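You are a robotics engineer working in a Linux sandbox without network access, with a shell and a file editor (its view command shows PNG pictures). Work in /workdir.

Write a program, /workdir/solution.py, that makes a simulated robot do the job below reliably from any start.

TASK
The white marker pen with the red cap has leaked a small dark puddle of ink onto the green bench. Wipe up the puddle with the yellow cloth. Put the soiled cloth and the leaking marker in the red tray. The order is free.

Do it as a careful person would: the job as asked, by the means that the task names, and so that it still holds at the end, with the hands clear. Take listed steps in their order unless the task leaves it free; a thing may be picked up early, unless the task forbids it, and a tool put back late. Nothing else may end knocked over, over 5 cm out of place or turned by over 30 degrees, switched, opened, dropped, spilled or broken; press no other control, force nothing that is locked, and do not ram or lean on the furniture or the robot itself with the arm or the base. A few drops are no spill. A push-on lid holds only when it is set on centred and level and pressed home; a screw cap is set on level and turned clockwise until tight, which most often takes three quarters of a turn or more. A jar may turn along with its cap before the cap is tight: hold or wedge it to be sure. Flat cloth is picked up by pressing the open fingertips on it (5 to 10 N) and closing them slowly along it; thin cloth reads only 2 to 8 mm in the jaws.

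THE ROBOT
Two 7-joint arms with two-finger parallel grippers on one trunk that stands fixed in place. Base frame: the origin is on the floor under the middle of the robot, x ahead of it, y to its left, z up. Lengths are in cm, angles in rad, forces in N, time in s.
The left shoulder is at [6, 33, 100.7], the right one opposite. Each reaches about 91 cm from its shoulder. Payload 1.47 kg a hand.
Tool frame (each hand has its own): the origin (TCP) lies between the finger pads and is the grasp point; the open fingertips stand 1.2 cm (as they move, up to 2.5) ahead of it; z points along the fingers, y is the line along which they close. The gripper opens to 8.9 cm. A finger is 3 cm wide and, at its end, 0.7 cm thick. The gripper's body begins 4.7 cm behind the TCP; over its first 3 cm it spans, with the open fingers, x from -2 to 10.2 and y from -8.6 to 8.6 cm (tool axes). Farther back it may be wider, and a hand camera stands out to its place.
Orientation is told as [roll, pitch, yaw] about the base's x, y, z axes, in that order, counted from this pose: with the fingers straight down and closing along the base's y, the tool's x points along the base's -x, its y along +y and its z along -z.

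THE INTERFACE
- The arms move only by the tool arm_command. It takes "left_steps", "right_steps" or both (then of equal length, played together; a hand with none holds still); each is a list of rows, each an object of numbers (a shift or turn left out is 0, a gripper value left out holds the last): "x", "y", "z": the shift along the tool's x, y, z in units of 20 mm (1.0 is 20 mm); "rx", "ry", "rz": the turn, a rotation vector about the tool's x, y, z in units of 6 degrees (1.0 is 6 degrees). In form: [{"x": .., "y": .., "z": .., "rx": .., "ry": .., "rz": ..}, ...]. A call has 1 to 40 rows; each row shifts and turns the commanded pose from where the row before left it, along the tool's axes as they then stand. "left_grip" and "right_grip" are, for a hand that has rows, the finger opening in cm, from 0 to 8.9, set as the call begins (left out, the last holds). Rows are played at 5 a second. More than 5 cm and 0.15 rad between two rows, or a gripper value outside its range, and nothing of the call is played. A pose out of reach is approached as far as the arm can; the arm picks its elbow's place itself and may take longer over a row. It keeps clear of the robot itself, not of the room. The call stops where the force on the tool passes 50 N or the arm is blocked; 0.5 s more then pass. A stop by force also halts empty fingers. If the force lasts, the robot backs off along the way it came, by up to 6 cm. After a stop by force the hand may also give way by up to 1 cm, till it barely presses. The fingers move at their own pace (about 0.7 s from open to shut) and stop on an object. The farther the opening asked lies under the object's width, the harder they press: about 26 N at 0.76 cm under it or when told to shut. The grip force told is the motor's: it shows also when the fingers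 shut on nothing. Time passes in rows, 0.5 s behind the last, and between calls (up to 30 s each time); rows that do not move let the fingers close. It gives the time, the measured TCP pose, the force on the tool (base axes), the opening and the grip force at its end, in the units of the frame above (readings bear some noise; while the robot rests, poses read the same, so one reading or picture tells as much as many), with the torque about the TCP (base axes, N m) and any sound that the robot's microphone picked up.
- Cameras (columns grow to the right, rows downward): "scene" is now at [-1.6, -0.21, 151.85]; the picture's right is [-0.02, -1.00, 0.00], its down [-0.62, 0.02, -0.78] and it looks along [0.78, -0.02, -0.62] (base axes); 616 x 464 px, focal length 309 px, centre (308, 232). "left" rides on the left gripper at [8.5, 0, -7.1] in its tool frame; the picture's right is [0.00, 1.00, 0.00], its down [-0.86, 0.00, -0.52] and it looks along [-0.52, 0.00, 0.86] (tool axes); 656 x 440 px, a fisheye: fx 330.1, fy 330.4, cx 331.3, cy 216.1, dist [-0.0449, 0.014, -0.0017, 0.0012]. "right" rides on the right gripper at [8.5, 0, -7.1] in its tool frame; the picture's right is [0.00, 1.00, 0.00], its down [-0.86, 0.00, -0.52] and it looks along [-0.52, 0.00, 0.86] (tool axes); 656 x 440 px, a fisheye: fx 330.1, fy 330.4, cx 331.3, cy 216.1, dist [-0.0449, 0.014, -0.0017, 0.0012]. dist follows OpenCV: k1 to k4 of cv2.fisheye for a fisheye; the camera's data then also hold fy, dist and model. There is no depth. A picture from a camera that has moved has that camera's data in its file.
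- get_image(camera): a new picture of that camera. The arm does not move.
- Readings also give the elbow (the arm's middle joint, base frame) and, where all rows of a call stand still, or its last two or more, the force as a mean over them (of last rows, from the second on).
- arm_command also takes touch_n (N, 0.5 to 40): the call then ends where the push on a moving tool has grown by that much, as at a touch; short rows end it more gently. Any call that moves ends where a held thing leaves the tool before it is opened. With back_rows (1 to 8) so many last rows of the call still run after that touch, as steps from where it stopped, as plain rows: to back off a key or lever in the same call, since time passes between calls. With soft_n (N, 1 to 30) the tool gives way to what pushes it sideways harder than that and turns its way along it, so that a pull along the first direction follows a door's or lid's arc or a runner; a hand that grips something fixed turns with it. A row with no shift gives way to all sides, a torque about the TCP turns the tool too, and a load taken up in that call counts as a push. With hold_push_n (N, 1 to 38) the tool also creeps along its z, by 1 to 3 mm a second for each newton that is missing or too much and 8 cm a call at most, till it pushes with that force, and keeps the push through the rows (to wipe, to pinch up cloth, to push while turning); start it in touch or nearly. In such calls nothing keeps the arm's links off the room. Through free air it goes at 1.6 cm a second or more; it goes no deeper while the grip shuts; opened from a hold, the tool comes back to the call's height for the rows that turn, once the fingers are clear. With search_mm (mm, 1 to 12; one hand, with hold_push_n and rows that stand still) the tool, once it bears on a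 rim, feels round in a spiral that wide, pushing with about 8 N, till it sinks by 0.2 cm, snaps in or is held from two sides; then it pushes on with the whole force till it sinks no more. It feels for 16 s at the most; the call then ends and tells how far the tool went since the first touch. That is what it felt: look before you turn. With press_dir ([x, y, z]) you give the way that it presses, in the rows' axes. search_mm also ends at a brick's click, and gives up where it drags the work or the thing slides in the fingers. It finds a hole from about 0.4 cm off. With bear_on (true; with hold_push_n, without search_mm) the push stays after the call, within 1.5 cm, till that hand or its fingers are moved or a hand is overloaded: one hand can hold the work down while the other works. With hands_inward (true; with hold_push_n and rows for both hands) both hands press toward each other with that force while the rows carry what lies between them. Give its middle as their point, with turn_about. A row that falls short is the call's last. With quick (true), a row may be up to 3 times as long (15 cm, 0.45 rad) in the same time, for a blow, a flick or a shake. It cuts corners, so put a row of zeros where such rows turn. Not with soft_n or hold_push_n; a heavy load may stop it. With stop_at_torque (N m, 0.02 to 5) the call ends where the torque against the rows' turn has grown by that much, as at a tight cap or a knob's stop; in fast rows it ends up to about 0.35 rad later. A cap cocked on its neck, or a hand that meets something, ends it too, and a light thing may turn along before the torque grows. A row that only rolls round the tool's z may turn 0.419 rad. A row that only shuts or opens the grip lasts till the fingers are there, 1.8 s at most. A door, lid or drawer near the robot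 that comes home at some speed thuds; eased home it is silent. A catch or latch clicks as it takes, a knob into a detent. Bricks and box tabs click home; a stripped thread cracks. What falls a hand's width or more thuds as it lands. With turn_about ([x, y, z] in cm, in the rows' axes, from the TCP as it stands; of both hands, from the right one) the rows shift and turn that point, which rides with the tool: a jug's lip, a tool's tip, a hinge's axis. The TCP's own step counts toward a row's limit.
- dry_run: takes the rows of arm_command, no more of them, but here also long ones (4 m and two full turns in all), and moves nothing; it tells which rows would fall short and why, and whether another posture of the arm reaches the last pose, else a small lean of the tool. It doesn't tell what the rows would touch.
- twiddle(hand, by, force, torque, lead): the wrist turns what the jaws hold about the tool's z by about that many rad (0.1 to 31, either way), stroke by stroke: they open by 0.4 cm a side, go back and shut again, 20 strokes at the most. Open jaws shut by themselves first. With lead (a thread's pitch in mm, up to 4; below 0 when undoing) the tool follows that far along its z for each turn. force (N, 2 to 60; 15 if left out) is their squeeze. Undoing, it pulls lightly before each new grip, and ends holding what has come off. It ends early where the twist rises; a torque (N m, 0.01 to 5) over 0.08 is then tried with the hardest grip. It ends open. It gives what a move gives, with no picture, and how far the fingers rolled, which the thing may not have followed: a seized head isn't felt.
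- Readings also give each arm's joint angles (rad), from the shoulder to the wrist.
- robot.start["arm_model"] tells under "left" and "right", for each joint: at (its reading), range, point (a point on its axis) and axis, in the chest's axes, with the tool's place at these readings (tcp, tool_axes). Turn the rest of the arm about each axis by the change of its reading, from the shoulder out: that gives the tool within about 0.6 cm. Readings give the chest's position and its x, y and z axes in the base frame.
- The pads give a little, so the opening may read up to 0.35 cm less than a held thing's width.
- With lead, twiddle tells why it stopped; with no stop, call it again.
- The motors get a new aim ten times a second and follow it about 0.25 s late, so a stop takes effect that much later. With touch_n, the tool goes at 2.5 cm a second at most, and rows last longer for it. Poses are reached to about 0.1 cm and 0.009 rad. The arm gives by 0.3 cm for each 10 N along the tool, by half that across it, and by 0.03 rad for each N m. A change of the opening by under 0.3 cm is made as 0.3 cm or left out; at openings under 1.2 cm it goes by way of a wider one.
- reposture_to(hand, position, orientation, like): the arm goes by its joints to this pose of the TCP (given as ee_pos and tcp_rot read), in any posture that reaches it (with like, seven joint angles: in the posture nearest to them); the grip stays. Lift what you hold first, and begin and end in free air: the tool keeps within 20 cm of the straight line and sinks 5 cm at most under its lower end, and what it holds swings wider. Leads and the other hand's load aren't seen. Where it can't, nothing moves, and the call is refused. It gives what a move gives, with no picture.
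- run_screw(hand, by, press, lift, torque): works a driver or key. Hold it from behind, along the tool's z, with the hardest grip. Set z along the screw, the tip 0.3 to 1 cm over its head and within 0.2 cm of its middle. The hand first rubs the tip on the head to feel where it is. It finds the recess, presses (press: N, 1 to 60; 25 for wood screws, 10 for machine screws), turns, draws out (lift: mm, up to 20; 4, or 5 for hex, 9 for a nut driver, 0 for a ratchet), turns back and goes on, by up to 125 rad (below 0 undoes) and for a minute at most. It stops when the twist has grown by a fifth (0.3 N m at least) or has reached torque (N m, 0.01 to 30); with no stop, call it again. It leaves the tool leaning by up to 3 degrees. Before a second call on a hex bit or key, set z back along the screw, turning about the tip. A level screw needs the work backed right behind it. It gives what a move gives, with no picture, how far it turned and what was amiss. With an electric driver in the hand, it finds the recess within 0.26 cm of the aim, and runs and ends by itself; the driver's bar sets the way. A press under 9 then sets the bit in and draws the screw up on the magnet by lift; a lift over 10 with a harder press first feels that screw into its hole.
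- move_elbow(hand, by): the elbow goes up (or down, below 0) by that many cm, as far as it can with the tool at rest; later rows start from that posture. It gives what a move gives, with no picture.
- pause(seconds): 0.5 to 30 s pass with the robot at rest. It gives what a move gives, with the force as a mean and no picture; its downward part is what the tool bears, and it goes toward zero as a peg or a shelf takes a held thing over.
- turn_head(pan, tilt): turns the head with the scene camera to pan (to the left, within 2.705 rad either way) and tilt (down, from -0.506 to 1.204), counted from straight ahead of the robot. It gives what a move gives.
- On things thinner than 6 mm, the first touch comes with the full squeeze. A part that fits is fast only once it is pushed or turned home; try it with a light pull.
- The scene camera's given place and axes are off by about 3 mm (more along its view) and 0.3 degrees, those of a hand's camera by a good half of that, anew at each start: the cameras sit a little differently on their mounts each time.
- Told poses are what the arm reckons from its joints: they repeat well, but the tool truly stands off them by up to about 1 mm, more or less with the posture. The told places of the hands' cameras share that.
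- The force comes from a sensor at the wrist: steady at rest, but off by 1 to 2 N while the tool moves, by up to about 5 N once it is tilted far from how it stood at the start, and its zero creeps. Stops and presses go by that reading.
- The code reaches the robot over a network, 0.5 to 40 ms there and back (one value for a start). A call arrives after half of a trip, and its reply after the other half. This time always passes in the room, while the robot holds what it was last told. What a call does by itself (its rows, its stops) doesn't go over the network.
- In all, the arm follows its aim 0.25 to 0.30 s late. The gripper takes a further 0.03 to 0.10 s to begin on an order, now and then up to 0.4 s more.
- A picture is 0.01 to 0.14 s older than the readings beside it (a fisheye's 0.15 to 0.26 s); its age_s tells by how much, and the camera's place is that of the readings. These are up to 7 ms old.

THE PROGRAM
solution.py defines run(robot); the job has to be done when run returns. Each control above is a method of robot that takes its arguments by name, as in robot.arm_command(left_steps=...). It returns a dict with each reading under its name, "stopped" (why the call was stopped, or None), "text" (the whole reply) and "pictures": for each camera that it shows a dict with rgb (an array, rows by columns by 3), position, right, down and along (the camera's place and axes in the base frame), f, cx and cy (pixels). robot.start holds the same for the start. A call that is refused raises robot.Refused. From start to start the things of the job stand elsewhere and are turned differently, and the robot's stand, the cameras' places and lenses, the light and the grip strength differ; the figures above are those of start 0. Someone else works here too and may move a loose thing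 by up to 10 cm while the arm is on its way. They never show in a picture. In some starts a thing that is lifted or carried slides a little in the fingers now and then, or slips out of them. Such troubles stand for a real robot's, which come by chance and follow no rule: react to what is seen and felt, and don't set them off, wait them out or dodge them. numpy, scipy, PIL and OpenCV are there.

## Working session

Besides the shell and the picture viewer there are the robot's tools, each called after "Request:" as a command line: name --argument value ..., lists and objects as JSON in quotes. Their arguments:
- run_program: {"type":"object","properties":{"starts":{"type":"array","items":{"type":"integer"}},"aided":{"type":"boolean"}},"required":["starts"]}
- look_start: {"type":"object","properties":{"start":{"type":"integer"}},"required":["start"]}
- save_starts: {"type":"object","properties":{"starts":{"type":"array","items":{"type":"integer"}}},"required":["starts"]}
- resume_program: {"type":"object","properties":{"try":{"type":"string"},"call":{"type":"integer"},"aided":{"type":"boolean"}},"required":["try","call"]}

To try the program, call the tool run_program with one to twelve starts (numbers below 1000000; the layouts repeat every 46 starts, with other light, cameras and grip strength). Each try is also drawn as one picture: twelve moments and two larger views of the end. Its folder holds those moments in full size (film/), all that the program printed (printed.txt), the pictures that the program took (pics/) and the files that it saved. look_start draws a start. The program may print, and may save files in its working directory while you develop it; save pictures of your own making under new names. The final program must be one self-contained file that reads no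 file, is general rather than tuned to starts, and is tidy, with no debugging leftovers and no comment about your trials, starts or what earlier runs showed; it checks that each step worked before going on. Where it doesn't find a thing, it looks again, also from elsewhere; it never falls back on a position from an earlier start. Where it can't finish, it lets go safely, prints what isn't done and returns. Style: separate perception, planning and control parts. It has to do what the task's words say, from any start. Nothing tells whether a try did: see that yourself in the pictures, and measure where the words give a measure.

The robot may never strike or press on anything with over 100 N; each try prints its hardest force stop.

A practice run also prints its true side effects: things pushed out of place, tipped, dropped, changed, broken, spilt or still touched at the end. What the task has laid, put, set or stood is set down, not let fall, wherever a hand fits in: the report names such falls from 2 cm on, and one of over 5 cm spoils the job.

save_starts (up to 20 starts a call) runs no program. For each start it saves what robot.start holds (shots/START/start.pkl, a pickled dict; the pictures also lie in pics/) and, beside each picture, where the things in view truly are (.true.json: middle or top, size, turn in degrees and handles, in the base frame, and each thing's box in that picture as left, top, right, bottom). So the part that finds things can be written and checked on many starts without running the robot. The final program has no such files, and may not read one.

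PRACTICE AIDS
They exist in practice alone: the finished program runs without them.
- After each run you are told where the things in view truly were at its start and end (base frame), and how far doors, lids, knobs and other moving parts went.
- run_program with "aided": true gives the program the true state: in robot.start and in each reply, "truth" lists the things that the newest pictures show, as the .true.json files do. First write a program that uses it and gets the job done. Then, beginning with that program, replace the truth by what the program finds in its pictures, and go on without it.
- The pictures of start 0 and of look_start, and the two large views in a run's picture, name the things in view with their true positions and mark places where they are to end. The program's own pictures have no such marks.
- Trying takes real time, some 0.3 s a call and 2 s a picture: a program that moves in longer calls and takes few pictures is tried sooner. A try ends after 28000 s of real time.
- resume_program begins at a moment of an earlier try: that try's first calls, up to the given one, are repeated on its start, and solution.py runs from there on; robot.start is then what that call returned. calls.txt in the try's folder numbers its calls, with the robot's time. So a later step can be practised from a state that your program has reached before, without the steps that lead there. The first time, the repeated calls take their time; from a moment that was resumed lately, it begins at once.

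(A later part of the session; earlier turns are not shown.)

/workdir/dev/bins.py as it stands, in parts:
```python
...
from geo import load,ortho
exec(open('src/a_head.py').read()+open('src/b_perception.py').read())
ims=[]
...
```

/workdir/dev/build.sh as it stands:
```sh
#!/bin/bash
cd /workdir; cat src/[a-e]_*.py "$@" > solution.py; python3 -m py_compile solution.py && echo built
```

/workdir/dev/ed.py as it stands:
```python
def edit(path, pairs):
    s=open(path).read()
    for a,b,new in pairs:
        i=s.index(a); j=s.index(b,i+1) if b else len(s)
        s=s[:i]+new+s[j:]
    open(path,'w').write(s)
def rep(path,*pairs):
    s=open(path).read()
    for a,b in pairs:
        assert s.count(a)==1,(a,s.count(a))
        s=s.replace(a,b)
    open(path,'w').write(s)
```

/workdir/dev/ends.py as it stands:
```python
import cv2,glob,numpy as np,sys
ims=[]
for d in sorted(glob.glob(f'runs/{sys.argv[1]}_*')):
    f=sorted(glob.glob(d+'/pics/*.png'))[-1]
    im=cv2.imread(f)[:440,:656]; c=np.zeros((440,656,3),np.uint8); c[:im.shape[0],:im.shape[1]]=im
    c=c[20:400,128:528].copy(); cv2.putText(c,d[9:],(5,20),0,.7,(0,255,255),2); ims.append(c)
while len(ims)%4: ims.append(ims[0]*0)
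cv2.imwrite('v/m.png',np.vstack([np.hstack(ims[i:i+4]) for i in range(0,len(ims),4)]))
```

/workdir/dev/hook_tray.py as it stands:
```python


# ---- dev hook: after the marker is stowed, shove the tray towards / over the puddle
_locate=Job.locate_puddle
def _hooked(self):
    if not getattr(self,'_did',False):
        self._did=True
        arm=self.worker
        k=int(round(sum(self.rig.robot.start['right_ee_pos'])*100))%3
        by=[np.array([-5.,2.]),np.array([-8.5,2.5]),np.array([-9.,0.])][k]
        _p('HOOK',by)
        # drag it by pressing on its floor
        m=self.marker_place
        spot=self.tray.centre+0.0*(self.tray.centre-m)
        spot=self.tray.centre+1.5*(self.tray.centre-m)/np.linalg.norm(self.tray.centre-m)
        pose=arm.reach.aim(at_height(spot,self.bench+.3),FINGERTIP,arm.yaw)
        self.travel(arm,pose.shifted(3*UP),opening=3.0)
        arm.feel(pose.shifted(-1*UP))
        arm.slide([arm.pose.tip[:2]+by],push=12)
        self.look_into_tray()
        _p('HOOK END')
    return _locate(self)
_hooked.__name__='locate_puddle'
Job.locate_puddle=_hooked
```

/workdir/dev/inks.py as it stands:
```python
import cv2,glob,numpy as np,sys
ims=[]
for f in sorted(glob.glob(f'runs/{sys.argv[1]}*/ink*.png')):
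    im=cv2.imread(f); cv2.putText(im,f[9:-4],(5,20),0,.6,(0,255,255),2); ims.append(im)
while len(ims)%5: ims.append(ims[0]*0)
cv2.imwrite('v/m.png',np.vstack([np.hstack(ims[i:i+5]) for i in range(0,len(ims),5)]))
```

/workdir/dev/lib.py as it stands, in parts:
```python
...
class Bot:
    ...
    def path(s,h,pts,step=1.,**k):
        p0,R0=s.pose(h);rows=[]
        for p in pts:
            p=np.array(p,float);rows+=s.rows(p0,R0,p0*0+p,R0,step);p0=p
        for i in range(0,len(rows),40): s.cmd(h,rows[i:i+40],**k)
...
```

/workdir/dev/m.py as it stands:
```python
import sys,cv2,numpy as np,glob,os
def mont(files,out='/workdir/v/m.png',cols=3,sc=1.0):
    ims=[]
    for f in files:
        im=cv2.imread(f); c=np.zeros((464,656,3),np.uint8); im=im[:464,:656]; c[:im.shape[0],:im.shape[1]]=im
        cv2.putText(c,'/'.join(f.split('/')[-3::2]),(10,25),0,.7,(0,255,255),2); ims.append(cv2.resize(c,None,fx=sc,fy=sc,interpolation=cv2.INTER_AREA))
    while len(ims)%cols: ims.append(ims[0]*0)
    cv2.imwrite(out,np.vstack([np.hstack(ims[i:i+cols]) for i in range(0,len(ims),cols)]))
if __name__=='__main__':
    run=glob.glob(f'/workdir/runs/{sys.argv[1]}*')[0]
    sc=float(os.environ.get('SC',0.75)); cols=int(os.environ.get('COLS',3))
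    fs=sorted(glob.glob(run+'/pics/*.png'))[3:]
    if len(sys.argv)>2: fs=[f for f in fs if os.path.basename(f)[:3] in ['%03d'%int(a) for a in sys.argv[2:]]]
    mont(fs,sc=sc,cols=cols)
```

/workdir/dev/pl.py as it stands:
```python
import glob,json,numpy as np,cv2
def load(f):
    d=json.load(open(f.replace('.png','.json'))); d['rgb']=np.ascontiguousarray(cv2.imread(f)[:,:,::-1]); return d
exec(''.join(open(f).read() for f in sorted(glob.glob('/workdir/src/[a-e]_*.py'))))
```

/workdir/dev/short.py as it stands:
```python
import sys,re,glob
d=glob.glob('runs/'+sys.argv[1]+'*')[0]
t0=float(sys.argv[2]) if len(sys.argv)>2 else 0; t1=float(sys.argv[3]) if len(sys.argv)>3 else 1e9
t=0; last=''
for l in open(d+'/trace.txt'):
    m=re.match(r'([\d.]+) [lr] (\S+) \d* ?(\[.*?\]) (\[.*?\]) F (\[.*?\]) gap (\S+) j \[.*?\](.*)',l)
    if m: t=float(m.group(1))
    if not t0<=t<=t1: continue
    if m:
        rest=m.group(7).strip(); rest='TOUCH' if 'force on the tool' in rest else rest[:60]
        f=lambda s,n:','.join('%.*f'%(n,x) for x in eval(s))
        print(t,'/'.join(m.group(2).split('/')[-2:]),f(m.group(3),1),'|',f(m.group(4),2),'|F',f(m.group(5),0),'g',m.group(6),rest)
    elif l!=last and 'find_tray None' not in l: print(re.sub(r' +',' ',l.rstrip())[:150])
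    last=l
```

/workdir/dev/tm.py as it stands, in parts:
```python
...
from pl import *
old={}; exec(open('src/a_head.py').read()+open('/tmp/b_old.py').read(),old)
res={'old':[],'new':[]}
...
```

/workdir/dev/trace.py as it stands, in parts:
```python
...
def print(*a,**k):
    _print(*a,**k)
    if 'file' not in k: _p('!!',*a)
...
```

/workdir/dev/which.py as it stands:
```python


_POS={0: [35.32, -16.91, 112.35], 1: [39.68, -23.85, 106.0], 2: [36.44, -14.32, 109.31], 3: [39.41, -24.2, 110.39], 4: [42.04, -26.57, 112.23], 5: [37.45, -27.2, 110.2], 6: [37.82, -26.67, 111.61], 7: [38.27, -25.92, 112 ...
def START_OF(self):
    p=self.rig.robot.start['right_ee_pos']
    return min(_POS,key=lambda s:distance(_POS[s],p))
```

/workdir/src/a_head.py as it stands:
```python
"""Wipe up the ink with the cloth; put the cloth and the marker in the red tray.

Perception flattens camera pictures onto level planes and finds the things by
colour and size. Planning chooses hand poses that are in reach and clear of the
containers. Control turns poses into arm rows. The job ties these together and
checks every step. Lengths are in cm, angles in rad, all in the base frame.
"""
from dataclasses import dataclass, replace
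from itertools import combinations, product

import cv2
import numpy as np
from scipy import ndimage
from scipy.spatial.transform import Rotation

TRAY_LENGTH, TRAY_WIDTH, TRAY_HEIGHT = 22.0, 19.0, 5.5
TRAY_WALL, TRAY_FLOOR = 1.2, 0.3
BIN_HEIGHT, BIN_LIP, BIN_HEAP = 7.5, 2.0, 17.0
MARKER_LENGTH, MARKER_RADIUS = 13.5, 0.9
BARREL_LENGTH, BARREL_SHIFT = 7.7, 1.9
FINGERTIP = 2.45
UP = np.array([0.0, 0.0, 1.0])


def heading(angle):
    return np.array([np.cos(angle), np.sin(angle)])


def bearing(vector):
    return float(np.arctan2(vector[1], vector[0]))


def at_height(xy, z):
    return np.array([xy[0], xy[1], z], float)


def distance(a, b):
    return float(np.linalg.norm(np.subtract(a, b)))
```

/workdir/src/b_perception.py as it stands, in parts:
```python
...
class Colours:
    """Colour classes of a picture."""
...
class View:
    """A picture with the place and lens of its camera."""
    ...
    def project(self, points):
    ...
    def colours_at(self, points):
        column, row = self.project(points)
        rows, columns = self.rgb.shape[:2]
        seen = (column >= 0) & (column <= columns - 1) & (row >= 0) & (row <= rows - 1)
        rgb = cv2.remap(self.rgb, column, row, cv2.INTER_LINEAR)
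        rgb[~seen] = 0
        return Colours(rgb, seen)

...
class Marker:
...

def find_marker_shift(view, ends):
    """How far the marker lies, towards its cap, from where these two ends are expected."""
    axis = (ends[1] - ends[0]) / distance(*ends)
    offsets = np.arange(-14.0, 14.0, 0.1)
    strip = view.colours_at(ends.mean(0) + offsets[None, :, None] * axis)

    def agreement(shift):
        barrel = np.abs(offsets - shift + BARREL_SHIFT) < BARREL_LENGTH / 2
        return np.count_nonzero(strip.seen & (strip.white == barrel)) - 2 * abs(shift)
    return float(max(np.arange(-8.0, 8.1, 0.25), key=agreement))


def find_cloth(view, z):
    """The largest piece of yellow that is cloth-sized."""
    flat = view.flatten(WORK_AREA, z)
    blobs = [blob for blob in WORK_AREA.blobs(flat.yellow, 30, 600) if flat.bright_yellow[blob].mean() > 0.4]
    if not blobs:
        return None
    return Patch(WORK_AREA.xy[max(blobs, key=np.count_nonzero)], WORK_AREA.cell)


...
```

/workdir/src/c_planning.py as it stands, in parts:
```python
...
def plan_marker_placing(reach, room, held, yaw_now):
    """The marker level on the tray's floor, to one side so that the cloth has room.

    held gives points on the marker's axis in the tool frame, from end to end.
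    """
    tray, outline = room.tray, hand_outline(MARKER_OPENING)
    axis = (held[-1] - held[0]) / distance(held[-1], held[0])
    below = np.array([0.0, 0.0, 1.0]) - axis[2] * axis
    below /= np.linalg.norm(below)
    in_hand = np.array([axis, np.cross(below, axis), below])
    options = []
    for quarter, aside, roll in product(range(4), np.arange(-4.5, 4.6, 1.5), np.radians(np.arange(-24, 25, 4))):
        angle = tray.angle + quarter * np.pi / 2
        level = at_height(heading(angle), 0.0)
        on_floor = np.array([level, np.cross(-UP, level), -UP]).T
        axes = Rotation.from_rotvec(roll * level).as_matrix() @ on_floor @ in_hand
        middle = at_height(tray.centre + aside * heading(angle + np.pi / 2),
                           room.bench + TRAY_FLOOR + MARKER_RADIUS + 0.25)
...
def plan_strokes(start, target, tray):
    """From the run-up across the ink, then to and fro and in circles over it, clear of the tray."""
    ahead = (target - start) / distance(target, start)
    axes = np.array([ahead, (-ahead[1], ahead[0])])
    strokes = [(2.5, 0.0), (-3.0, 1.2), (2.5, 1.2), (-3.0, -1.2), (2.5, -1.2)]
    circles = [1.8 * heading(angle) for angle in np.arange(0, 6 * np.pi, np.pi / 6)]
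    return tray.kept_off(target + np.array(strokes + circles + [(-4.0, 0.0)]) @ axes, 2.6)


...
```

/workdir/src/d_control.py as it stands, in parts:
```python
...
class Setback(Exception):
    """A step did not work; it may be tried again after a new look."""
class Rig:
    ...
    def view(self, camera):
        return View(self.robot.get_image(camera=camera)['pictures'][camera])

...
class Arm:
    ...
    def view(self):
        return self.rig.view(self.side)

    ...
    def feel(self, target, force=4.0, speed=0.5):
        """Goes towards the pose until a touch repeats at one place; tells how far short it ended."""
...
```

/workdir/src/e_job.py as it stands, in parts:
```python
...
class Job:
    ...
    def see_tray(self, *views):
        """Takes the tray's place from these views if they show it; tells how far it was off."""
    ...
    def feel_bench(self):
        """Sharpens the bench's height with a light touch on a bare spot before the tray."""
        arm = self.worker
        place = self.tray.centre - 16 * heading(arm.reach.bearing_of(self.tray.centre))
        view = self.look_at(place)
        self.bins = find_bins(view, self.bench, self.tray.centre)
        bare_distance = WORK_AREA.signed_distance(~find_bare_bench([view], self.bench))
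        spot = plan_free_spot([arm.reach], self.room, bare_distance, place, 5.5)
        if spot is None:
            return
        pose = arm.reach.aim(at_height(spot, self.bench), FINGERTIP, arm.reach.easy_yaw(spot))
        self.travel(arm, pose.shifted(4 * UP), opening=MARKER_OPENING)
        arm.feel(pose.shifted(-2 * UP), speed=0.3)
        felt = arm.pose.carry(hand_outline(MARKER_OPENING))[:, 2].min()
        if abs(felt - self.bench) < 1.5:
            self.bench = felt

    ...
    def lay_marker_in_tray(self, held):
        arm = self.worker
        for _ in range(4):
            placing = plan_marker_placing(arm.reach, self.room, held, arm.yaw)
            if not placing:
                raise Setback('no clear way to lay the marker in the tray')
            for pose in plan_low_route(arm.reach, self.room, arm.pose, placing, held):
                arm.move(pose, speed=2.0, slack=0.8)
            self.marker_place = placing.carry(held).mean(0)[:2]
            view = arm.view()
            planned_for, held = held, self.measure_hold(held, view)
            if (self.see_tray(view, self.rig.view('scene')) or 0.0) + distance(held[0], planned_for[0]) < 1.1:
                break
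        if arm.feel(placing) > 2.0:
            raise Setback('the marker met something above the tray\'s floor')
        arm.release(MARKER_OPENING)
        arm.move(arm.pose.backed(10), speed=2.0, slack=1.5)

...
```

```bash
cd /workdir; for s in 10 22 3 15; do echo == $s; python3 dev/short.py 018_start$s | cut -c1-140 | awk '/^HOOK [a-z]/{print} /TRUTH/{f=1} f' | grep -E 'HOOK [a-z]|TRUTH|find_marker |plan_rolling|plan_marker_grasp \[|plan_tray|set_opening|!!' | head -34; done
```

```text
== 10
HOOK bin 1.3
TRUTH [('reject tray', [80.0, -17.0, 78.7], 0.0), ('marker pen', [66.5, -38.4, 76.8], 0.0)]
 > find_marker [ 65.94 -38.07] -0.2
 > find_marker [ 65.94 -38.07] -0.2
 > plan_rolling [ 65.95 -36.5 79.89] yaw -90 lean [ -0. -28.] stroke [0.00575518 1.8829388 ]
 > find_marker [ 66.1 -38.26] -0.7
 > find_marker [ 66.06 -37.31] -0.3
 > plan_marker_grasp [ 61.07 -36.3 79.49] yaw -177 lean [ 20. -20.] stroke None
 > find_marker [ 66.36 -37.23] -0.4
125.5 pick_up_marker/set_opening 61.1,-36.3,79.4 | 0.39,0.32,-3.01 |F -0,0,0 g 1.68 
135.6 release/set_opening 74.9,-18.6,80.0 | 0.00,0.35,-3.14 |F -0,0,0 g 2.96 
 > find_marker [ 78.19 -18.29] -179.3
== 22
HOOK bin 1.3
TRUTH [('reject tray', [75.0, -17.0, 78.7], 0.0), ('marker pen', [61.7, -38.6, 76.8], 0.0)]
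 > find_marker [ 61.32 -38.21] -0.4
 > find_marker [ 61.32 -38.21] -0.4
 > plan_rolling [ 61.34 -36.18 79.62] yaw -90 lean [ -0. -32.] stroke [0.00969085 1.29359737]
 > find_marker [ 61.61 -38.29] 0.3
 > find_marker [ 61.39 -37.93] -0.3
 > plan_rolling [ 61.4 -36.15 79.78] yaw -90 lean [ -0. -32.] stroke [0.00891198 1.84802661]
 > find_marker [ 61.58 -38.12] -0.2
 > find_marker [ 61.4 -37.38] -0.1
 > plan_marker_grasp [ 55.79 -36.36 79.55] yaw -174 lean [ 31. -19.] stroke None
 > find_marker [ 62.23 -37.49] -0.8
147.4 pick_up_marker/set_opening 55.9,-36.5,79.5 | 0.42,0.48,-2.94 |F -0,-1,1 g 1.68 
160.3 release/set_opening 68.7,-19.7,80.2 | 0.08,0.53,-3.12 |F -0,0,0 g 2.96 
 > find_marker [ 72.55 -19.88] 177.8
== 3
HOOK bin 2.2
TRUTH [('reject tray', [75.0, -12.0, 78.7], 0.0), ('marker pen', [61.5, -32.9, 76.8], -179.0)]
 > find_marker [ 61.58 -32.79] -178.9
 > find_marker [ 61.58 -32.79] -178.9
 > plan_rolling [ 61.56 -31.87 80.25] yaw -89 lean [ 0. -16.] stroke [-0.0373847 1.96090536]
 > find_marker [ 61.68 -32.71] -179.1
 > find_marker [ 61.53 -31.67] -179.8
 > plan_marker_grasp [ 61.53 -30.84 79.2 ] yaw -180 lean [ 0. -21.] stroke None
 > find_marker [ 61.45 -31.52] -179.1
119.1 pick_up_marker/set_opening 61.5,-30.7,79.1 | 0.36,0.00,-3.14 |F 0,0,0 g 1.68 
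132.2 release/set_opening 70.7,-12.0,79.9 | 0.00,-0.01,-1.56 |F 0,0,1 g 2.96 
 > find_marker [ 70.85 -10.13] 90.2
== 15
HOOK bin 2.2
TRUTH [('reject tray', [80.0, -17.0, 78.7], 0.0), ('marker pen', [67.6, -37.9, 76.8], 0.0)]
 > find_marker [ 67.52 -37.81] -0.9
 > find_marker [ 67.52 -37.81] -0.9
 > plan_rolling [ 67.54 -36.88 80.18] yaw -91 lean [ -0. -16.] stroke [0.03189047 1.96100241]
 > find_marker [ 67.53 -37.98] -1.4
 > find_marker [ 67.5 -36.67] -0.4
 > plan_marker_grasp [ 67.51 -35.84 79.13] yaw -180 lean [ -0. -21.] stroke None
 > find_marker [ 67.39 -36.76] 0.1
121.3 pick_up_marker/set_opening 67.6,-36.0,79.0 | 0.37,0.00,3.14 |F -1,-0,-0 g 1.68 
!! stow_marker: the marker met something above the tray's floor
158.2 release/set_opening 61.4,3.0,79.5 | 0.00,0.00,0.08 |F 0,-0,-0 g 4.0 
 > find_marker [61.78 3.11] -175.8
 > find_marker [61.78 3.11] -175.8
 > plan_marker_grasp [61.78 3.11 78.51] yaw 4 lean [0. 0.] stroke None
 > find_marker [62.03 3.12] -175.9
176.4 pick_up_marker/set_opening 61.7,3.1,78.6 | 0.01,-0.00,0.07 |F 0,-0,1 g 1.68 
189.2 release/set_opening 83.0,-16.6,79.6 | 0.42,0.00,-1.57 |F -1,-1,0 g 2.96 
 > find_marker [ 84.38 -18.49] 88.8
```

```bash
cd /workdir; python3 dev/short.py 018_start15 120 160 | cut -c1-150; ls runs/018_start15/pics/*.png | tail -12 | xargs -n1 basename | tr '\n' ' '; n=$(ls runs/018_start15/pics/*.png | tail -9 | head -4 | xargs -n1 basename | cut -c1-3 | tr '\n' ' '); COLS=2 SC=0.9 python3 dev/m.py 018_start15 $n
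```

```text
120.0 come_down/feel 67.6,-36.0,79.0 | 0.37,0.00,3.14 |F -1,-0,0 g 2.96 TOUCH
121.3 pick_up_marker/set_opening 67.6,-36.0,79.0 | 0.37,0.00,3.14 |F -1,-0,-0 g 1.68 
 > find_marker_shift -0.5
122.7 pick_up_marker/move 67.5,-33.9,84.7 | 0.37,0.00,3.13 |F -0,-0,-1 g 1.68 
 > plan_marker_placing [ 77.34 -17.8 79.72] yaw -270 lean [8. 0.]
 > plan_low_route [array([ 67.6, -32.5, 88.1]), array([ 76.1, -17.8, 88.3])]
123.7 lay_marker_in_tray/move 67.6,-32.5,88.1 | 0.37,0.00,3.14 |F -1,-1,-1 g 1.68 
127.8 lay_marker_in_tray/move 76.2,-17.9,88.2 | -0.14,0.00,1.57 |F 0,-1,-0 g 1.68 
 > find_marker_shift -2.0
 > find_tray [ 80.65 -17.13] 0.0
 > plan_marker_placing [ 84.24 -19.8 79.59] yaw -270 lean [24. 0.]
 > plan_low_route [array([ 76.2, -17.8, 88.2]), array([ 81.6, -19.8, 85.6])]
129.8 lay_marker_in_tray/move 81.6,-19.7,85.8 | -0.43,0.00,1.57 |F -1,-1,0 g 1.68 
 > find_marker_shift 0.0
 > find_tray [ 80.65 -17.13] 0.0
132.0 lay_marker_in_tray/feel 82.1,-19.8,84.4 | -0.42,0.00,1.57 |F -0,-1,0 g 1.68 TOUCH
133.1 lay_marker_in_tray/feel 82.1,-19.8,84.4 | -0.42,0.00,1.57 |F -1,-1,1 g 1.68 
134.1 lay_marker_in_tray/feel 82.1,-19.8,84.4 | -0.42,0.00,1.57 |F 0,-1,1 g 1.68 TOUCH
135.2 lay_marker_in_tray/feel 82.1,-19.8,84.4 | -0.42,0.00,1.57 |F -0,-1,0 g 1.68 
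!! stow_marker: the marker met something above the tray's floor
 > plan_free_spot [61.5 3. ]
137.8 set_down/move 76.4,-19.8,97.0 | -0.42,0.00,1.57 |F -0,-1,-0 g 1.68 
142.9 set_down/move 69.0,-8.4,97.2 | 0.15,0.14,-2.31 |F -0,-1,-0 g 1.68 
147.8 set_down/move 61.5,3.0,97.4 | 0.00,0.00,0.08 |F 0,-1,-0 g 1.6 
155.9 set_down/feel 61.4,3.0,79.5 | 0.00,0.00,0.07 |F -0,-0,1 g 1.6 TOUCH
156.9 set_down/feel 61.4,3.0,79.5 | 0.00,0.00,0.07 |F 0,-0,1 g 1.6 TOUCH
158.2 release/set_opening 61.4,3.0,79.5 | 0.00,0.00,0.08 |F 0,-0,-0 g 4.0 
159.2 set_down/release 61.4,3.0,79.5 | 0.00,0.00,0.08 |F 0,-1,0 g 4.0 
076_right.png 083_right.png 088_right.png 089_scene.png 091_right.png 092_scene.png 109_right.png 113_right.png 120_right.png 124_right.png 125_scene.png 133_right.png 
```

View /workdir/v/m.png

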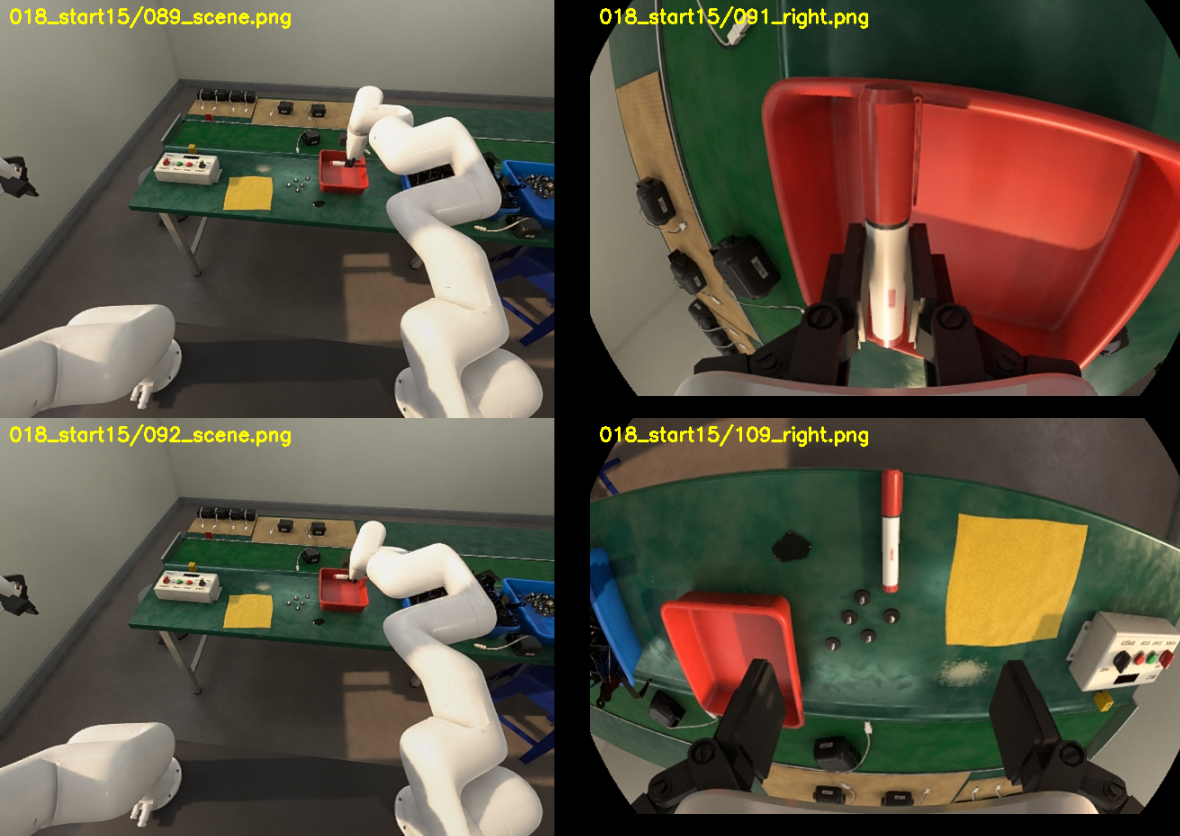

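```bash
cd /workdir; python3 - <<'E'
import sys; sys.path.insert(0,'dev')
from pl import *
ims=[]
for n in (83,88,91):
    p=load(f'runs/018_start15/pics/{n:03d}_right.png'); v=View(p)
    # tool frame from camera
    Rc=np.array([[0,1,0],[-0.86,0,-0.52],[-0.52,0,0.86]]); A=v.axes.T@Rc; tcp=v.position-A@np.array([8.5,0,-7.1])
    im=v.rgb.copy(); c=Colours(v.rgb,np.ones(v.rgb.shape[:2],bool)); im2=im.copy(); im2[c.white]=(255,0,255)
    xs=np.arange(-8,8.1,1.0); pts=tcp+np.outer(xs,A[:,0])+2.3*A[:,2]
    col,row=v.project(pts[None])
    for x,a,b in zip(xs,col[0],row[0]):
        cv2.circle(im,(int(a),int(b)),2,(0,255,0),-1); cv2.putText(im,'%d'%x,(int(a)+45,int(b)+3),0,.35,(0,255,255),1)
    ims.append(np.hstack([im[:,230:450],im2[:,230:450]]))
cv2.imwrite('v/m.png',np.hstack(ims)[:,:,::-1])
E
```

```text
(no output)
```

View /workdir/v/m.png

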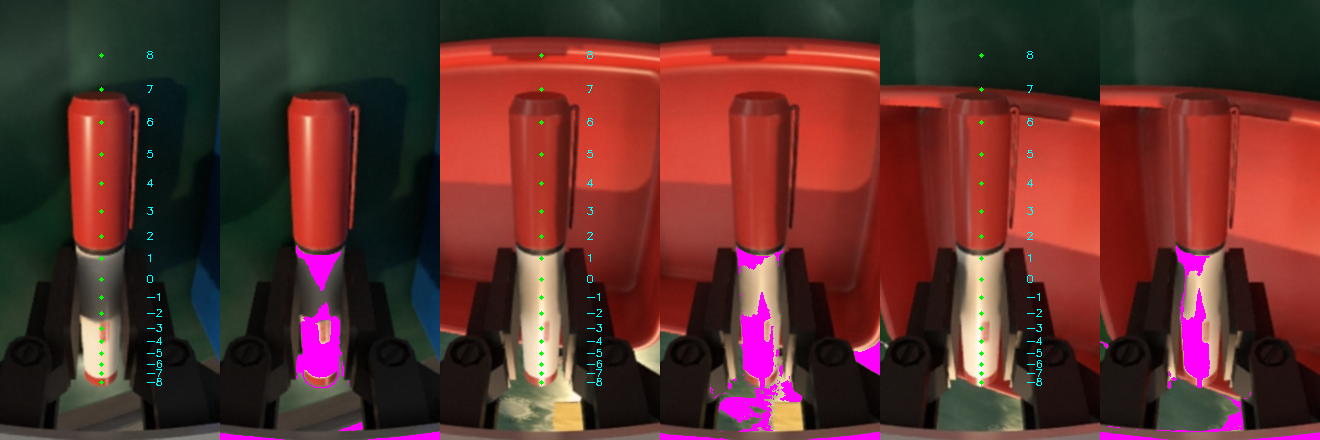

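```bash
cd /workdir; python3 - <<'E'
import sys; sys.path.insert(0,'dev')
from ed import *
edit('src/b_perception.py',[
("def find_marker_shift(","def find_cloth(",'''def find_marker_shift(view, ends):
    """How far the marker lies, towards its cap, from where these two ends are expected."""
    middle, axis = ends.mean(0), unit(ends[1] - ends[0])
    facing = unit(np.cross(axis, np.cross(view.position - middle, axis)))
    offsets = np.arange(-14.0, 14.0, 0.1)
    strip = view.colours_at(middle + MARKER_RADIUS * facing + offsets[None, :, None] * axis)
    redness = np.select([strip.red, strip.seen & ~strip.dark], [1, -1])[0]

    def agreement(shift):
        marker = np.abs(offsets - shift) < MARKER_LENGTH / 2
        barrel = np.abs(offsets - shift + BARREL_SHIFT) < BARREL_LENGTH / 2
        return redness[marker & ~barrel].sum() - redness[barrel].sum() - 2 * abs(shift)
    return float(max(np.arange(-8.0, 8.1, 0.25), key=agreement))


'''),
])
rep('src/a_head.py',('''def distance(a, b):''','''def unit(vector):
    return vector / np.linalg.norm(vector)


def distance(a, b):'''))
rep('src/c_planning.py',
('''    axis = (held[-1] - held[0]) / distance(held[-1], held[0])
    below = np.array([0.0, 0.0, 1.0]) - axis[2] * axis
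    below /= np.linalg.norm(below)
''','''    axis = unit(held[-1] - held[0])
    below = unit(np.array([0.0, 0.0, 1.0]) - axis[2] * axis)
'''),
("    ahead = (target - start) / distance(target, start)\n","    ahead = unit(target - start)\n"))
E
cat > dev/ts.py <<'E'
import sys,re; sys.path.insert(0,'dev')
from pl import *
old={}; exec(open('src/a_head.py').read()+open('/tmp/b_old.py').read(),old)
Rc=np.array([[0,1,0],[-0.857,0,-0.515],[-0.515,0,0.857]])
for d in sorted(glob.glob('runs/01[127]_*'))+['runs/018_start15']:
    tr=open(d+'/trace.txt').read()
    pre=tr.split('find_marker_shift')[0]
    m=re.findall(r'find_marker \[\s*(\S+)\s+(\S+)\s*\] (\S+)',pre)[-1]; mk=Marker(np.array(m[:2],float),np.radians(float(m[2])))
    pics=[f for f in sorted(glob.glob(d+'/pics/*right.png'))]
    out=[];held=None
    for i,f in enumerate(pics):
        p=load(f); v=View(p); A=v.axes.T@Rc; tcp=v.position-A@np.array([8.5,0,-7.1])
        if held is None and tcp[2]<80.5 and distance(tcp[:2],mk.centre)<6:
            held=((mk.axis(76.95)-tcp)@A*(1,0,1))[[0,-1]]
        if held is not None and len(out)<3 and tcp[2]<93:
            e=held@A.T+tcp; out.append((old['find_marker_shift'](v,e),find_marker_shift(v,e)))
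        elif held is not None: break
    print(d[5:],'old',[o for o,n in out],'new',[n for o,n in out])
E
python3 dev/ts.py
```

```text
011_start10 old [-0.5, -0.5] new [0.5, 0.75]
011_start11 old [-0.5, -0.5] new [0.5, 0.75]
011_start12 old [0.0, 0.0] new [-0.25, -0.5]
011_start17 old [0.25, 0.0] new [0.0, 0.0]
011_start22 old [-0.5, -0.5] new [0.25, 0.25]
011_start26 old [-0.5, -0.25] new [0.5, 0.75]
011_start3 old [0.25, 0.25] new [-0.25, -0.25]
011_start5 old [0.25, 0.25] new [-0.25, -0.25]
011_start6 old [0.0, 0.0] new [-0.25, -0.25]
011_start7 old [-0.5, -0.5] new [0.5, 0.5]
011_start8 old [-0.5, -0.5] new [0.25, 0.25]
011_start9 old [0.0, 0.0] new [-0.5, -0.5]
012_start0 old [0.25, 0.25, 0.25] new [-0.25, 0.0, 0.0]
012_start1 old [0.0, 0.0] new [-0.5, -0.5]
012_start13 old [-0.5, -0.5] new [0.25, 0.25]
012_start14 old [0.0, 0.0] new [-0.5, -0.5]
012_start15 old [-0.5, -0.5] new [0.25, 0.25]
012_start16 old [-0.5, -0.5] new [0.5, 0.5]
012_start18 old [-0.75, -0.75] new [0.0, 0.0]
012_start19 old [-0.25, -0.25] new [0.5, 0.5]
012_start2 old [-0.5, -0.5] new [0.5, 0.5]
012_start20 old [0.25, 0.25] new [0.0, -0.25]
012_start21 old [0.0, 0.0] new [-0.25, -0.25]
012_start4 old [0.25, 0.25] new [-0.25, -0.25]
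017_start24 old [-0.5] new [0.25]
017_start25 old [-0.5, -0.5] new [0.25, 0.25]
017_start26 old [-0.5, -0.5] new [1.0, 0.75]
017_start27 old [-0.25, -0.25] new [0.75, 0.75]
017_start28 old [0.25, 0.25] new [0.0, -0.25]
017_start29 old [0.0, 0.0] new [-0.25, -0.25]
017_start30 old [0.25, 0.25] new [0.0, -0.25]
017_start31 old [0.0, 0.0] new [0.25, 0.25]
018_start15 old [-0.5] new [0.25]
```

```bash
cd /workdir; python3 - <<'E'
import sys; sys.path.insert(0,'dev')
from ed import *
rep('src/e_job.py',
('''        arm = self.worker
        for _ in range(4):
            placing = plan_marker_placing(''','''        arm = self.worker
        for _ in range(5):
            placing = plan_marker_placing('''),
('''            if (self.see_tray(view, self.rig.view('scene')) or 0.0) + distance(held[0], planned_for[0]) < 1.1:
                break
        if arm.feel(placing) > 2.0:
            raise Setback('the marker met something above the tray\\'s floor')
''','''            tray_shift = self.see_tray(view, self.rig.view('scene')) or 0.0
            if tray_shift + distance(held[0], planned_for[0]) < 1.1 and arm.feel(placing) < 2.0:
                break
        else:
            raise Setback('the marker does not get down to the floor of the tray')
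'''))
E
python3 - <<'E'
import re
s=open('/workdir/dev/which.py').read(); exec(s.split('def ')[0])
print({k:int(round(sum(v)*100))%3 for k,v in _POS.items()})
E
dev/build.sh dev/trace.py dev/which.py dev/hook_tray.py
```

```text
{0: 2, 1: 0, 2: 0, 3: 2, 4: 2, 5: 0, 6: 0, 7: 0, 8: 0, 9: 0, 10: 0, 11: 1, 12: 1, 13: 0, 14: 0, 15: 0, 16: 2, 17: 0, 18: 1, 19: 1, 20: 2, 21: 1, 22: 0, 23: 2, 24: 1, 25: 2, 26: 2, 27: 0, 28: 2, 29: 0, 30: 2, 31: 2, 32: 2, 33: 2}
built
```

Request:
run_program --starts '[23,32,33,5]' --aided true

```text
start 23: the program ran to its end; ended at 177 s after 99 calls; force stops 0; side effects: none; picture: runs/019_start23/film.png
truly, at the start (base frame, cm): cleaning cloth middle [66.8, 24.8, 76.1], its own corners [[56.7, 32.8, 76.1], [58.7, 15.2, 76.1], [76.3, 17.0, 76.1], [74.4, 34.6, 76.1]], 100% lying open; reject tray middle [80.0, -12.0, 78.7], turned 0.0 degrees; marker pen middle [70.2, -24.1, 76.9], turned 2.0 degrees; thumb screw middle [69.8, 5.5, 76.8], turned -10.0 degrees
truly, at the end (base frame, cm): 
done

start 32: the program ran to its end; ended at 147 s after 85 calls; force stops 0; side effects: none; picture: runs/019_start32/film.png
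truly, at the start (base frame, cm): cleaning cloth middle [31.8, 29.8, 76.1], its own corners [[21.7, 37.8, 76.1], [23.7, 20.2, 76.1], [41.3, 22.0, 76.1], [39.4, 39.6, 76.1]], 100% lying open; reject tray middle [45.0, -7.0, 78.7], turned 0.0 degrees; marker pen middle [36.4, -24.0, 76.9], turned -4.0 degrees; lamp bracket middle [43.9, -35.8, 88.7], turned -76.0 degrees; lamp bracket middle [42.6, -33.4, 87.5], turned -123.0 degrees; lamp bracket middle [34.6, -35.7, 87.4], turned -99.0 degrees; lamp bracket middle [33.2, -38.1, 90.0], turned 85.0 degrees; lamp bracket middle [42.8, -35.8, 84.3], turned -1.0 degrees; lamp bracket middle [32.2, -35.6, 84.6], turned 112.0 degrees; lamp bracket middle [50.6, -32.1, 80.8], turned 18.0 degrees; lamp bracket middle [50.7, -36.2, 86.6], turned -56.0 degrees; lamp bracket middle [43.8, -39.6, 86.5], turned -162.0 degrees; lamp bracket middle [44.7, -39.2, 84.7], turned 172.0 degrees; lamp bracket middle [37.5, -34.6, 81.4], turned 176.0 degrees; lamp bracket middle [35.8, -36.9, 84.1], turned 6.0 degrees; lamp bracket middle [41.2, -38.8, 86.2], turned -70.0 degrees
truly, at the end (base frame, cm): 
truly, parts that move: belt power switch turns from 0 (shut) to 90 (open) degrees: 0 at the start, 0 to 0 on the way, 0 at the end; belt start button slides from 0 (shut) to 4 (open) mm: -0 at the start, -0 to -0 on the way, -0 at the end; belt stop button slides from 0 (shut) to 4 (open) mm: -0 at the start, -0 to -0 on the way, -0 at the end; belt speed dial turns from -45 (shut) to 45 (open) degrees: 0 at the start, 0 to 0 on the way, 0 at the end
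done

start 33: the program ran to its end; ended at 172 s after 99 calls; force stops 0; side effects: none; picture: runs/019_start33/film.png
truly, at the start (base frame, cm): 
truly, at the end (base frame, cm): 
done

start 5: the program ran to its end; ended at 161 s after 94 calls; force stops 0; side effects: none; picture: runs/019_start5/film.png
truly, at the start (base frame, cm): cleaning cloth middle [66.8, 14.8, 76.1], its own corners [[56.7, 22.8, 76.1], [58.7, 5.2, 76.1], [76.3, 7.0, 76.1], [74.4, 24.6, 76.1]], 100% lying open; reject tray middle [80.0, -22.0, 78.7], turned 0.0 degrees; marker pen middle [61.0, -37.4, 76.9], turned -155.0 degrees; thumb screw middle [69.8, -4.5, 76.8], turned -10.0 degrees; lamp bracket middle [65.4, -54.9, 89.6], turned 83.0 degrees
truly, at the end (base frame, cm): 
done
```

```bash
cd /workdir; for s in 23 32 33 5; do echo == $s; python3 dev/short.py 019_start$s | cut -c1-160 | awk '/^HOOK /{f=1} f' | grep -E 'HOOK|find_tray|plan_tray|find_ink|find_puddle|!!' | uniq | head -16; done; python3 dev/inks.py 019; cp v/m.png v/i.png; python3 dev/ends.py 019; python3 -c "
import cv2,numpy as np
a,b=cv2.imread('v/m.png'),cv2.imread('v/i.png'); w=max(a.shape[1],b.shape[1])
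cv2.imwrite('v/m.png',np.vstack([np.pad(x,((0,0),(0,w-x.shape[1]),(0,0))) for x in (a,b)]))"
```

```text
== 23
HOOK [-9. 0.]
 > find_tray [ 72.65 -11.79] 1.0
HOOK END
 > find_puddle [63.89 -2.82] area 11.562
 > plan_tray_push ['[ 58.46 -12.04 81.46] yaw -179 lean [0. 0.]', '[ 67.25 -11.89 81.46] yaw -179 lean [0. 0.]']
 > find_tray [ 79.99 -11.94] 0.0
 > find_ink None area 0.000
 > find_tray [ 79.99 -11.94] 0.0
!! done
== 32
HOOK [-9. 0.]
 > find_tray [44.73 -7.26] 0.0
HOOK END
 > find_puddle [28.71 1.74] area 11.250
 > find_tray [44.73 -7.26] 0.0
 > find_ink None area 0.000
 > find_tray [44.73 -7.26] 0.0
!! done
== 33
HOOK [-9. 0.]
 > find_tray [ 70.63 -16.83] 0.0
HOOK END
 > find_puddle [58.87 -7.91] area 11.875
 > plan_tray_push ['[ 56.43 -16.83 81.49] yaw -180 lean [0. 0.]', '[ 62.23 -16.83 81.49] yaw -180 lean [0. 0.]']
 > find_tray [ 75.22 -16.56] 0.0
 > find_ink None area 0.000
 > find_tray [ 75.22 -16.56] 0.0
!! done
== 5
HOOK [-5. 2.]
 > find_tray [ 78.25 -20.68] -1.0
HOOK END
 > find_puddle [ 63.9 -12.9] area 11.625
 > find_puddle [ 63.93 -12.94] area 11.938
 > plan_tray_push ['[ 64.06 -20.43 81.5 ] yaw -181 lean [0. 0.]', '[ 67.36 -20.49 81.5 ] yaw -181 lean [0. 0.]']
 > find_tray [ 80.46 -21.03] -1.0
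 > find_ink None area 0.000
 > find_tray [ 80.46 -21.03] -1.0
!! done
```

View /workdir/v/m.png

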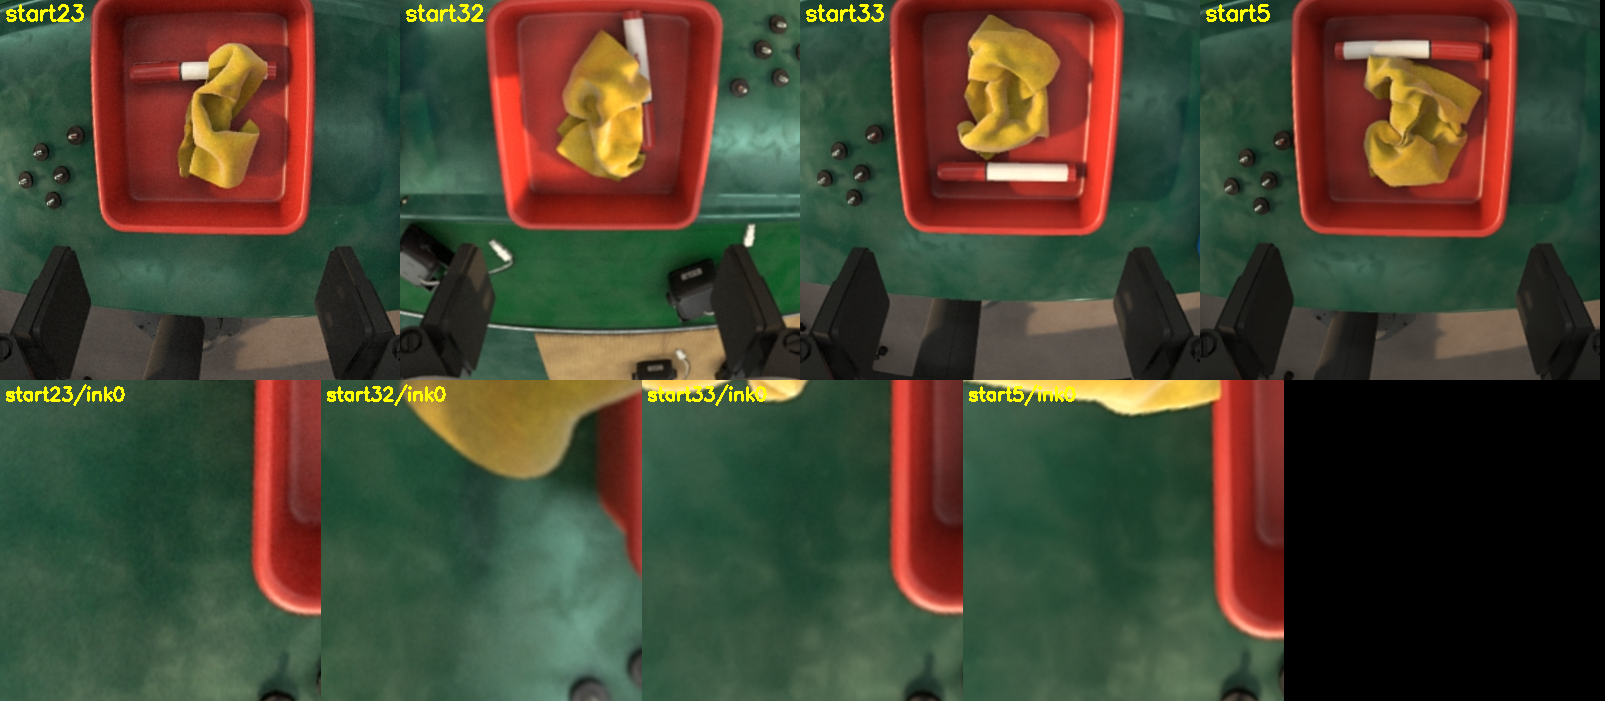

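```bash
cd /workdir; cp -r src keep/src_v4b; python3 - <<'E'
import json,glob,pickle
for s in range(34):
    th={}
    for f in glob.glob(f'shots/{s}/pics/*.true.json'):
        for t in json.load(open(f))['things']: th[t['name']]=t
    st=pickle.load(open(f'shots/{s}/start.pkl','rb'))
    g=lambda n:(th[n]['centre'][:2],th[n].get('yaw')) if n in th else None
    print(s,g('reject tray'),g('cleaning cloth'),g('marker pen'),st['chest position'][2])
E
python3 dev/short.py 019_start32 | grep -v find_ | cut -c1-130 | awk 'NR<14 || /plan_/ || /!!/'
```

```text
0 ([75.0, -17.0], 0.0) ([61.8, 19.8], None) ([68.7, -30.8], -173.0) 100.71
1 ([70.0, -17.0], 0.0) ([56.8, 19.8], None) ([64.4, -34.5], -173.0) 100.71
2 ([80.0, -12.0], 0.0) ([66.8, 24.8], None) ([71.4, -29.4], 16.0) 100.7
3 None None None 100.69
4 None None None 100.71
5 ([80.0, -22.0], 0.0) ([66.8, 14.8], None) ([61.0, -37.4], -155.0) 100.69
6 None None None 100.69
7 ([78.5, -17.4], 87.0) ([66.8, 19.8], None) ([59.7, -27.5], 133.0) 100.69
8 ([80.0, -17.0], 0.0) ([66.8, 19.8], None) ([64.2, -25.6], 94.0) 100.73
9 ([70.0, -17.0], 0.0) ([56.8, 19.8], None) ([52.0, -32.0], -20.0) 100.71
10 ([80.0, -17.0], 0.0) ([66.8, 19.8], None) ([59.1, -22.6], 103.0) 100.69
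11 ([80.0, -22.0], 0.0) ([66.8, 14.8], None) ([61.6, -29.0], 128.0) 100.7
12 ([80.0, -22.0], 0.0) ([66.8, 14.8], None) ([57.5, -29.7], -102.0) 100.71
13 None None None 100.7
14 ([70.0, -12.0], 0.0) ([56.8, 24.8], None) ([52.2, -19.3], -64.0) 100.71
15 None None None 100.72
16 ([80.0, -17.0], 0.0) ([66.8, 19.8], None) ([65.4, -30.9], 79.0) 100.71
17 None None None 100.71
18 ([75.0, -12.0], 0.0) ([61.8, 24.8], None) ([62.9, -30.1], 19.0) 100.7
19 ([75.0, -22.0], 0.0) ([61.8, 14.8], None) ([62.5, -35.8], -9.0) 100.7
20 ([80.0, -22.0], 0.0) ([66.8, 14.8], None) ([60.2, -23.5], -180.0) 100.69
21 ([75.0, -17.0], 0.0) ([61.8, 19.8], None) ([55.6, -19.8], -171.0) 100.71
22 None None None 100.7
23 ([80.0, -12.0], 0.0) ([66.8, 24.8], None) ([70.2, -24.1], 2.0) 100.7
24 ([80.0, -17.0], 0.0) ([66.8, 19.8], None) ([61.2, -30.6], -10.0) 100.7
25 ([75.0, -17.0], 0.0) ([61.8, 19.8], None) ([56.2, -29.3], 59.0) 100.69
26 ([70.0, -22.0], 0.0) ([56.8, 14.8], None) ([64.5, -38.2], 151.0) 100.72
27 None None None 100.7
28 None None None 100.7
29 ([75.0, -17.0], 0.0) ([61.8, 19.8], None) ([53.4, -26.3], -92.0) 100.71
30 ([75.0, -22.0], 0.0) ([61.8, 14.8], None) ([56.8, -34.4], -79.0) 100.69
31 ([75.0, -22.0], 0.0) ([61.8, 14.8], None) ([64.7, -39.6], 172.0) 100.7
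32 ([45.0, -7.0], 0.0) ([31.8, 29.8], None) ([36.4, -24.0], -4.0) 100.7
33 None None None 100.69
4.3 travel/move 26.0,61.0,108.8 | -0.00,0.00,1.45 |F 0,-0,0 g 8.88 
5.2 unwind/move 42.8,-17.5,108.7 | 0.00,-0.00,0.00 |F 0,-0,0 g 8.88 
7.3 r reposture_to [50.0, -25.01, 108.68] [0.0, 0.004, -0.318] [0.325, -0.105, -0.136, 1.812, -0.012, 1.436, -2.634] None
9.2 travel/move 31.4,-16.1,99.9 | -0.00,-0.00,-0.32 |F -0,-0,-0 g 8.88 
 > plan_free_spot [27. -9.]
11.1 travel/move 27.0,-9.0,97.1 | -0.00,-0.00,0.35 |F 0,1,0 g 2.95 
12.7 travel/move 27.0,-8.9,82.4 | -0.00,0.00,0.35 |F 0,0,-0 g 2.95 
16.2 feel_bench/feel 27.0,-8.9,78.5 | 0.01,-0.00,0.35 |F -0,-0,0 g 2.95 TOUCH
17.2 feel_bench/feel 27.0,-8.9,78.5 | 0.01,-0.00,0.35 |F -1,-0,0 g 2.95 TOUCH
19.8 travel/move 27.0,-9.1,97.1 | 0.01,-0.01,0.35 |F -0,0,0 g 2.95 
21.5 travel/move 36.0,-23.6,100.1 | -0.01,0.00,-0.20 |F -0,0,-0 g 8.88 
 > plan_marker_grasp [ 36.33 -23.66 78.79] yaw -4 lean [-1. -9.] stroke None
24.2 travel/move 36.5,-20.7,97.0 | -0.16,0.00,-0.07 |F -1,-1,0 g 2.95 
 > plan_marker_placing [44.98 -5.89 79.32] yaw -0 lean [0. 4.]
 > plan_low_route [array([ 36.3, -22.5, 85.4]), array([45. , -6.3, 85.4])]
 > plan_pinch [31.57 29.74 78.47] yaw 38 lean [0. 0.]
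 > plan_run_up [ 28.9 -11.05 78.47] yaw 0 lean [0. 0.]
 > plan_cloth_placing [45.17 -7.66 80.77] yaw 0 lean [0. 0.]
!! done
```

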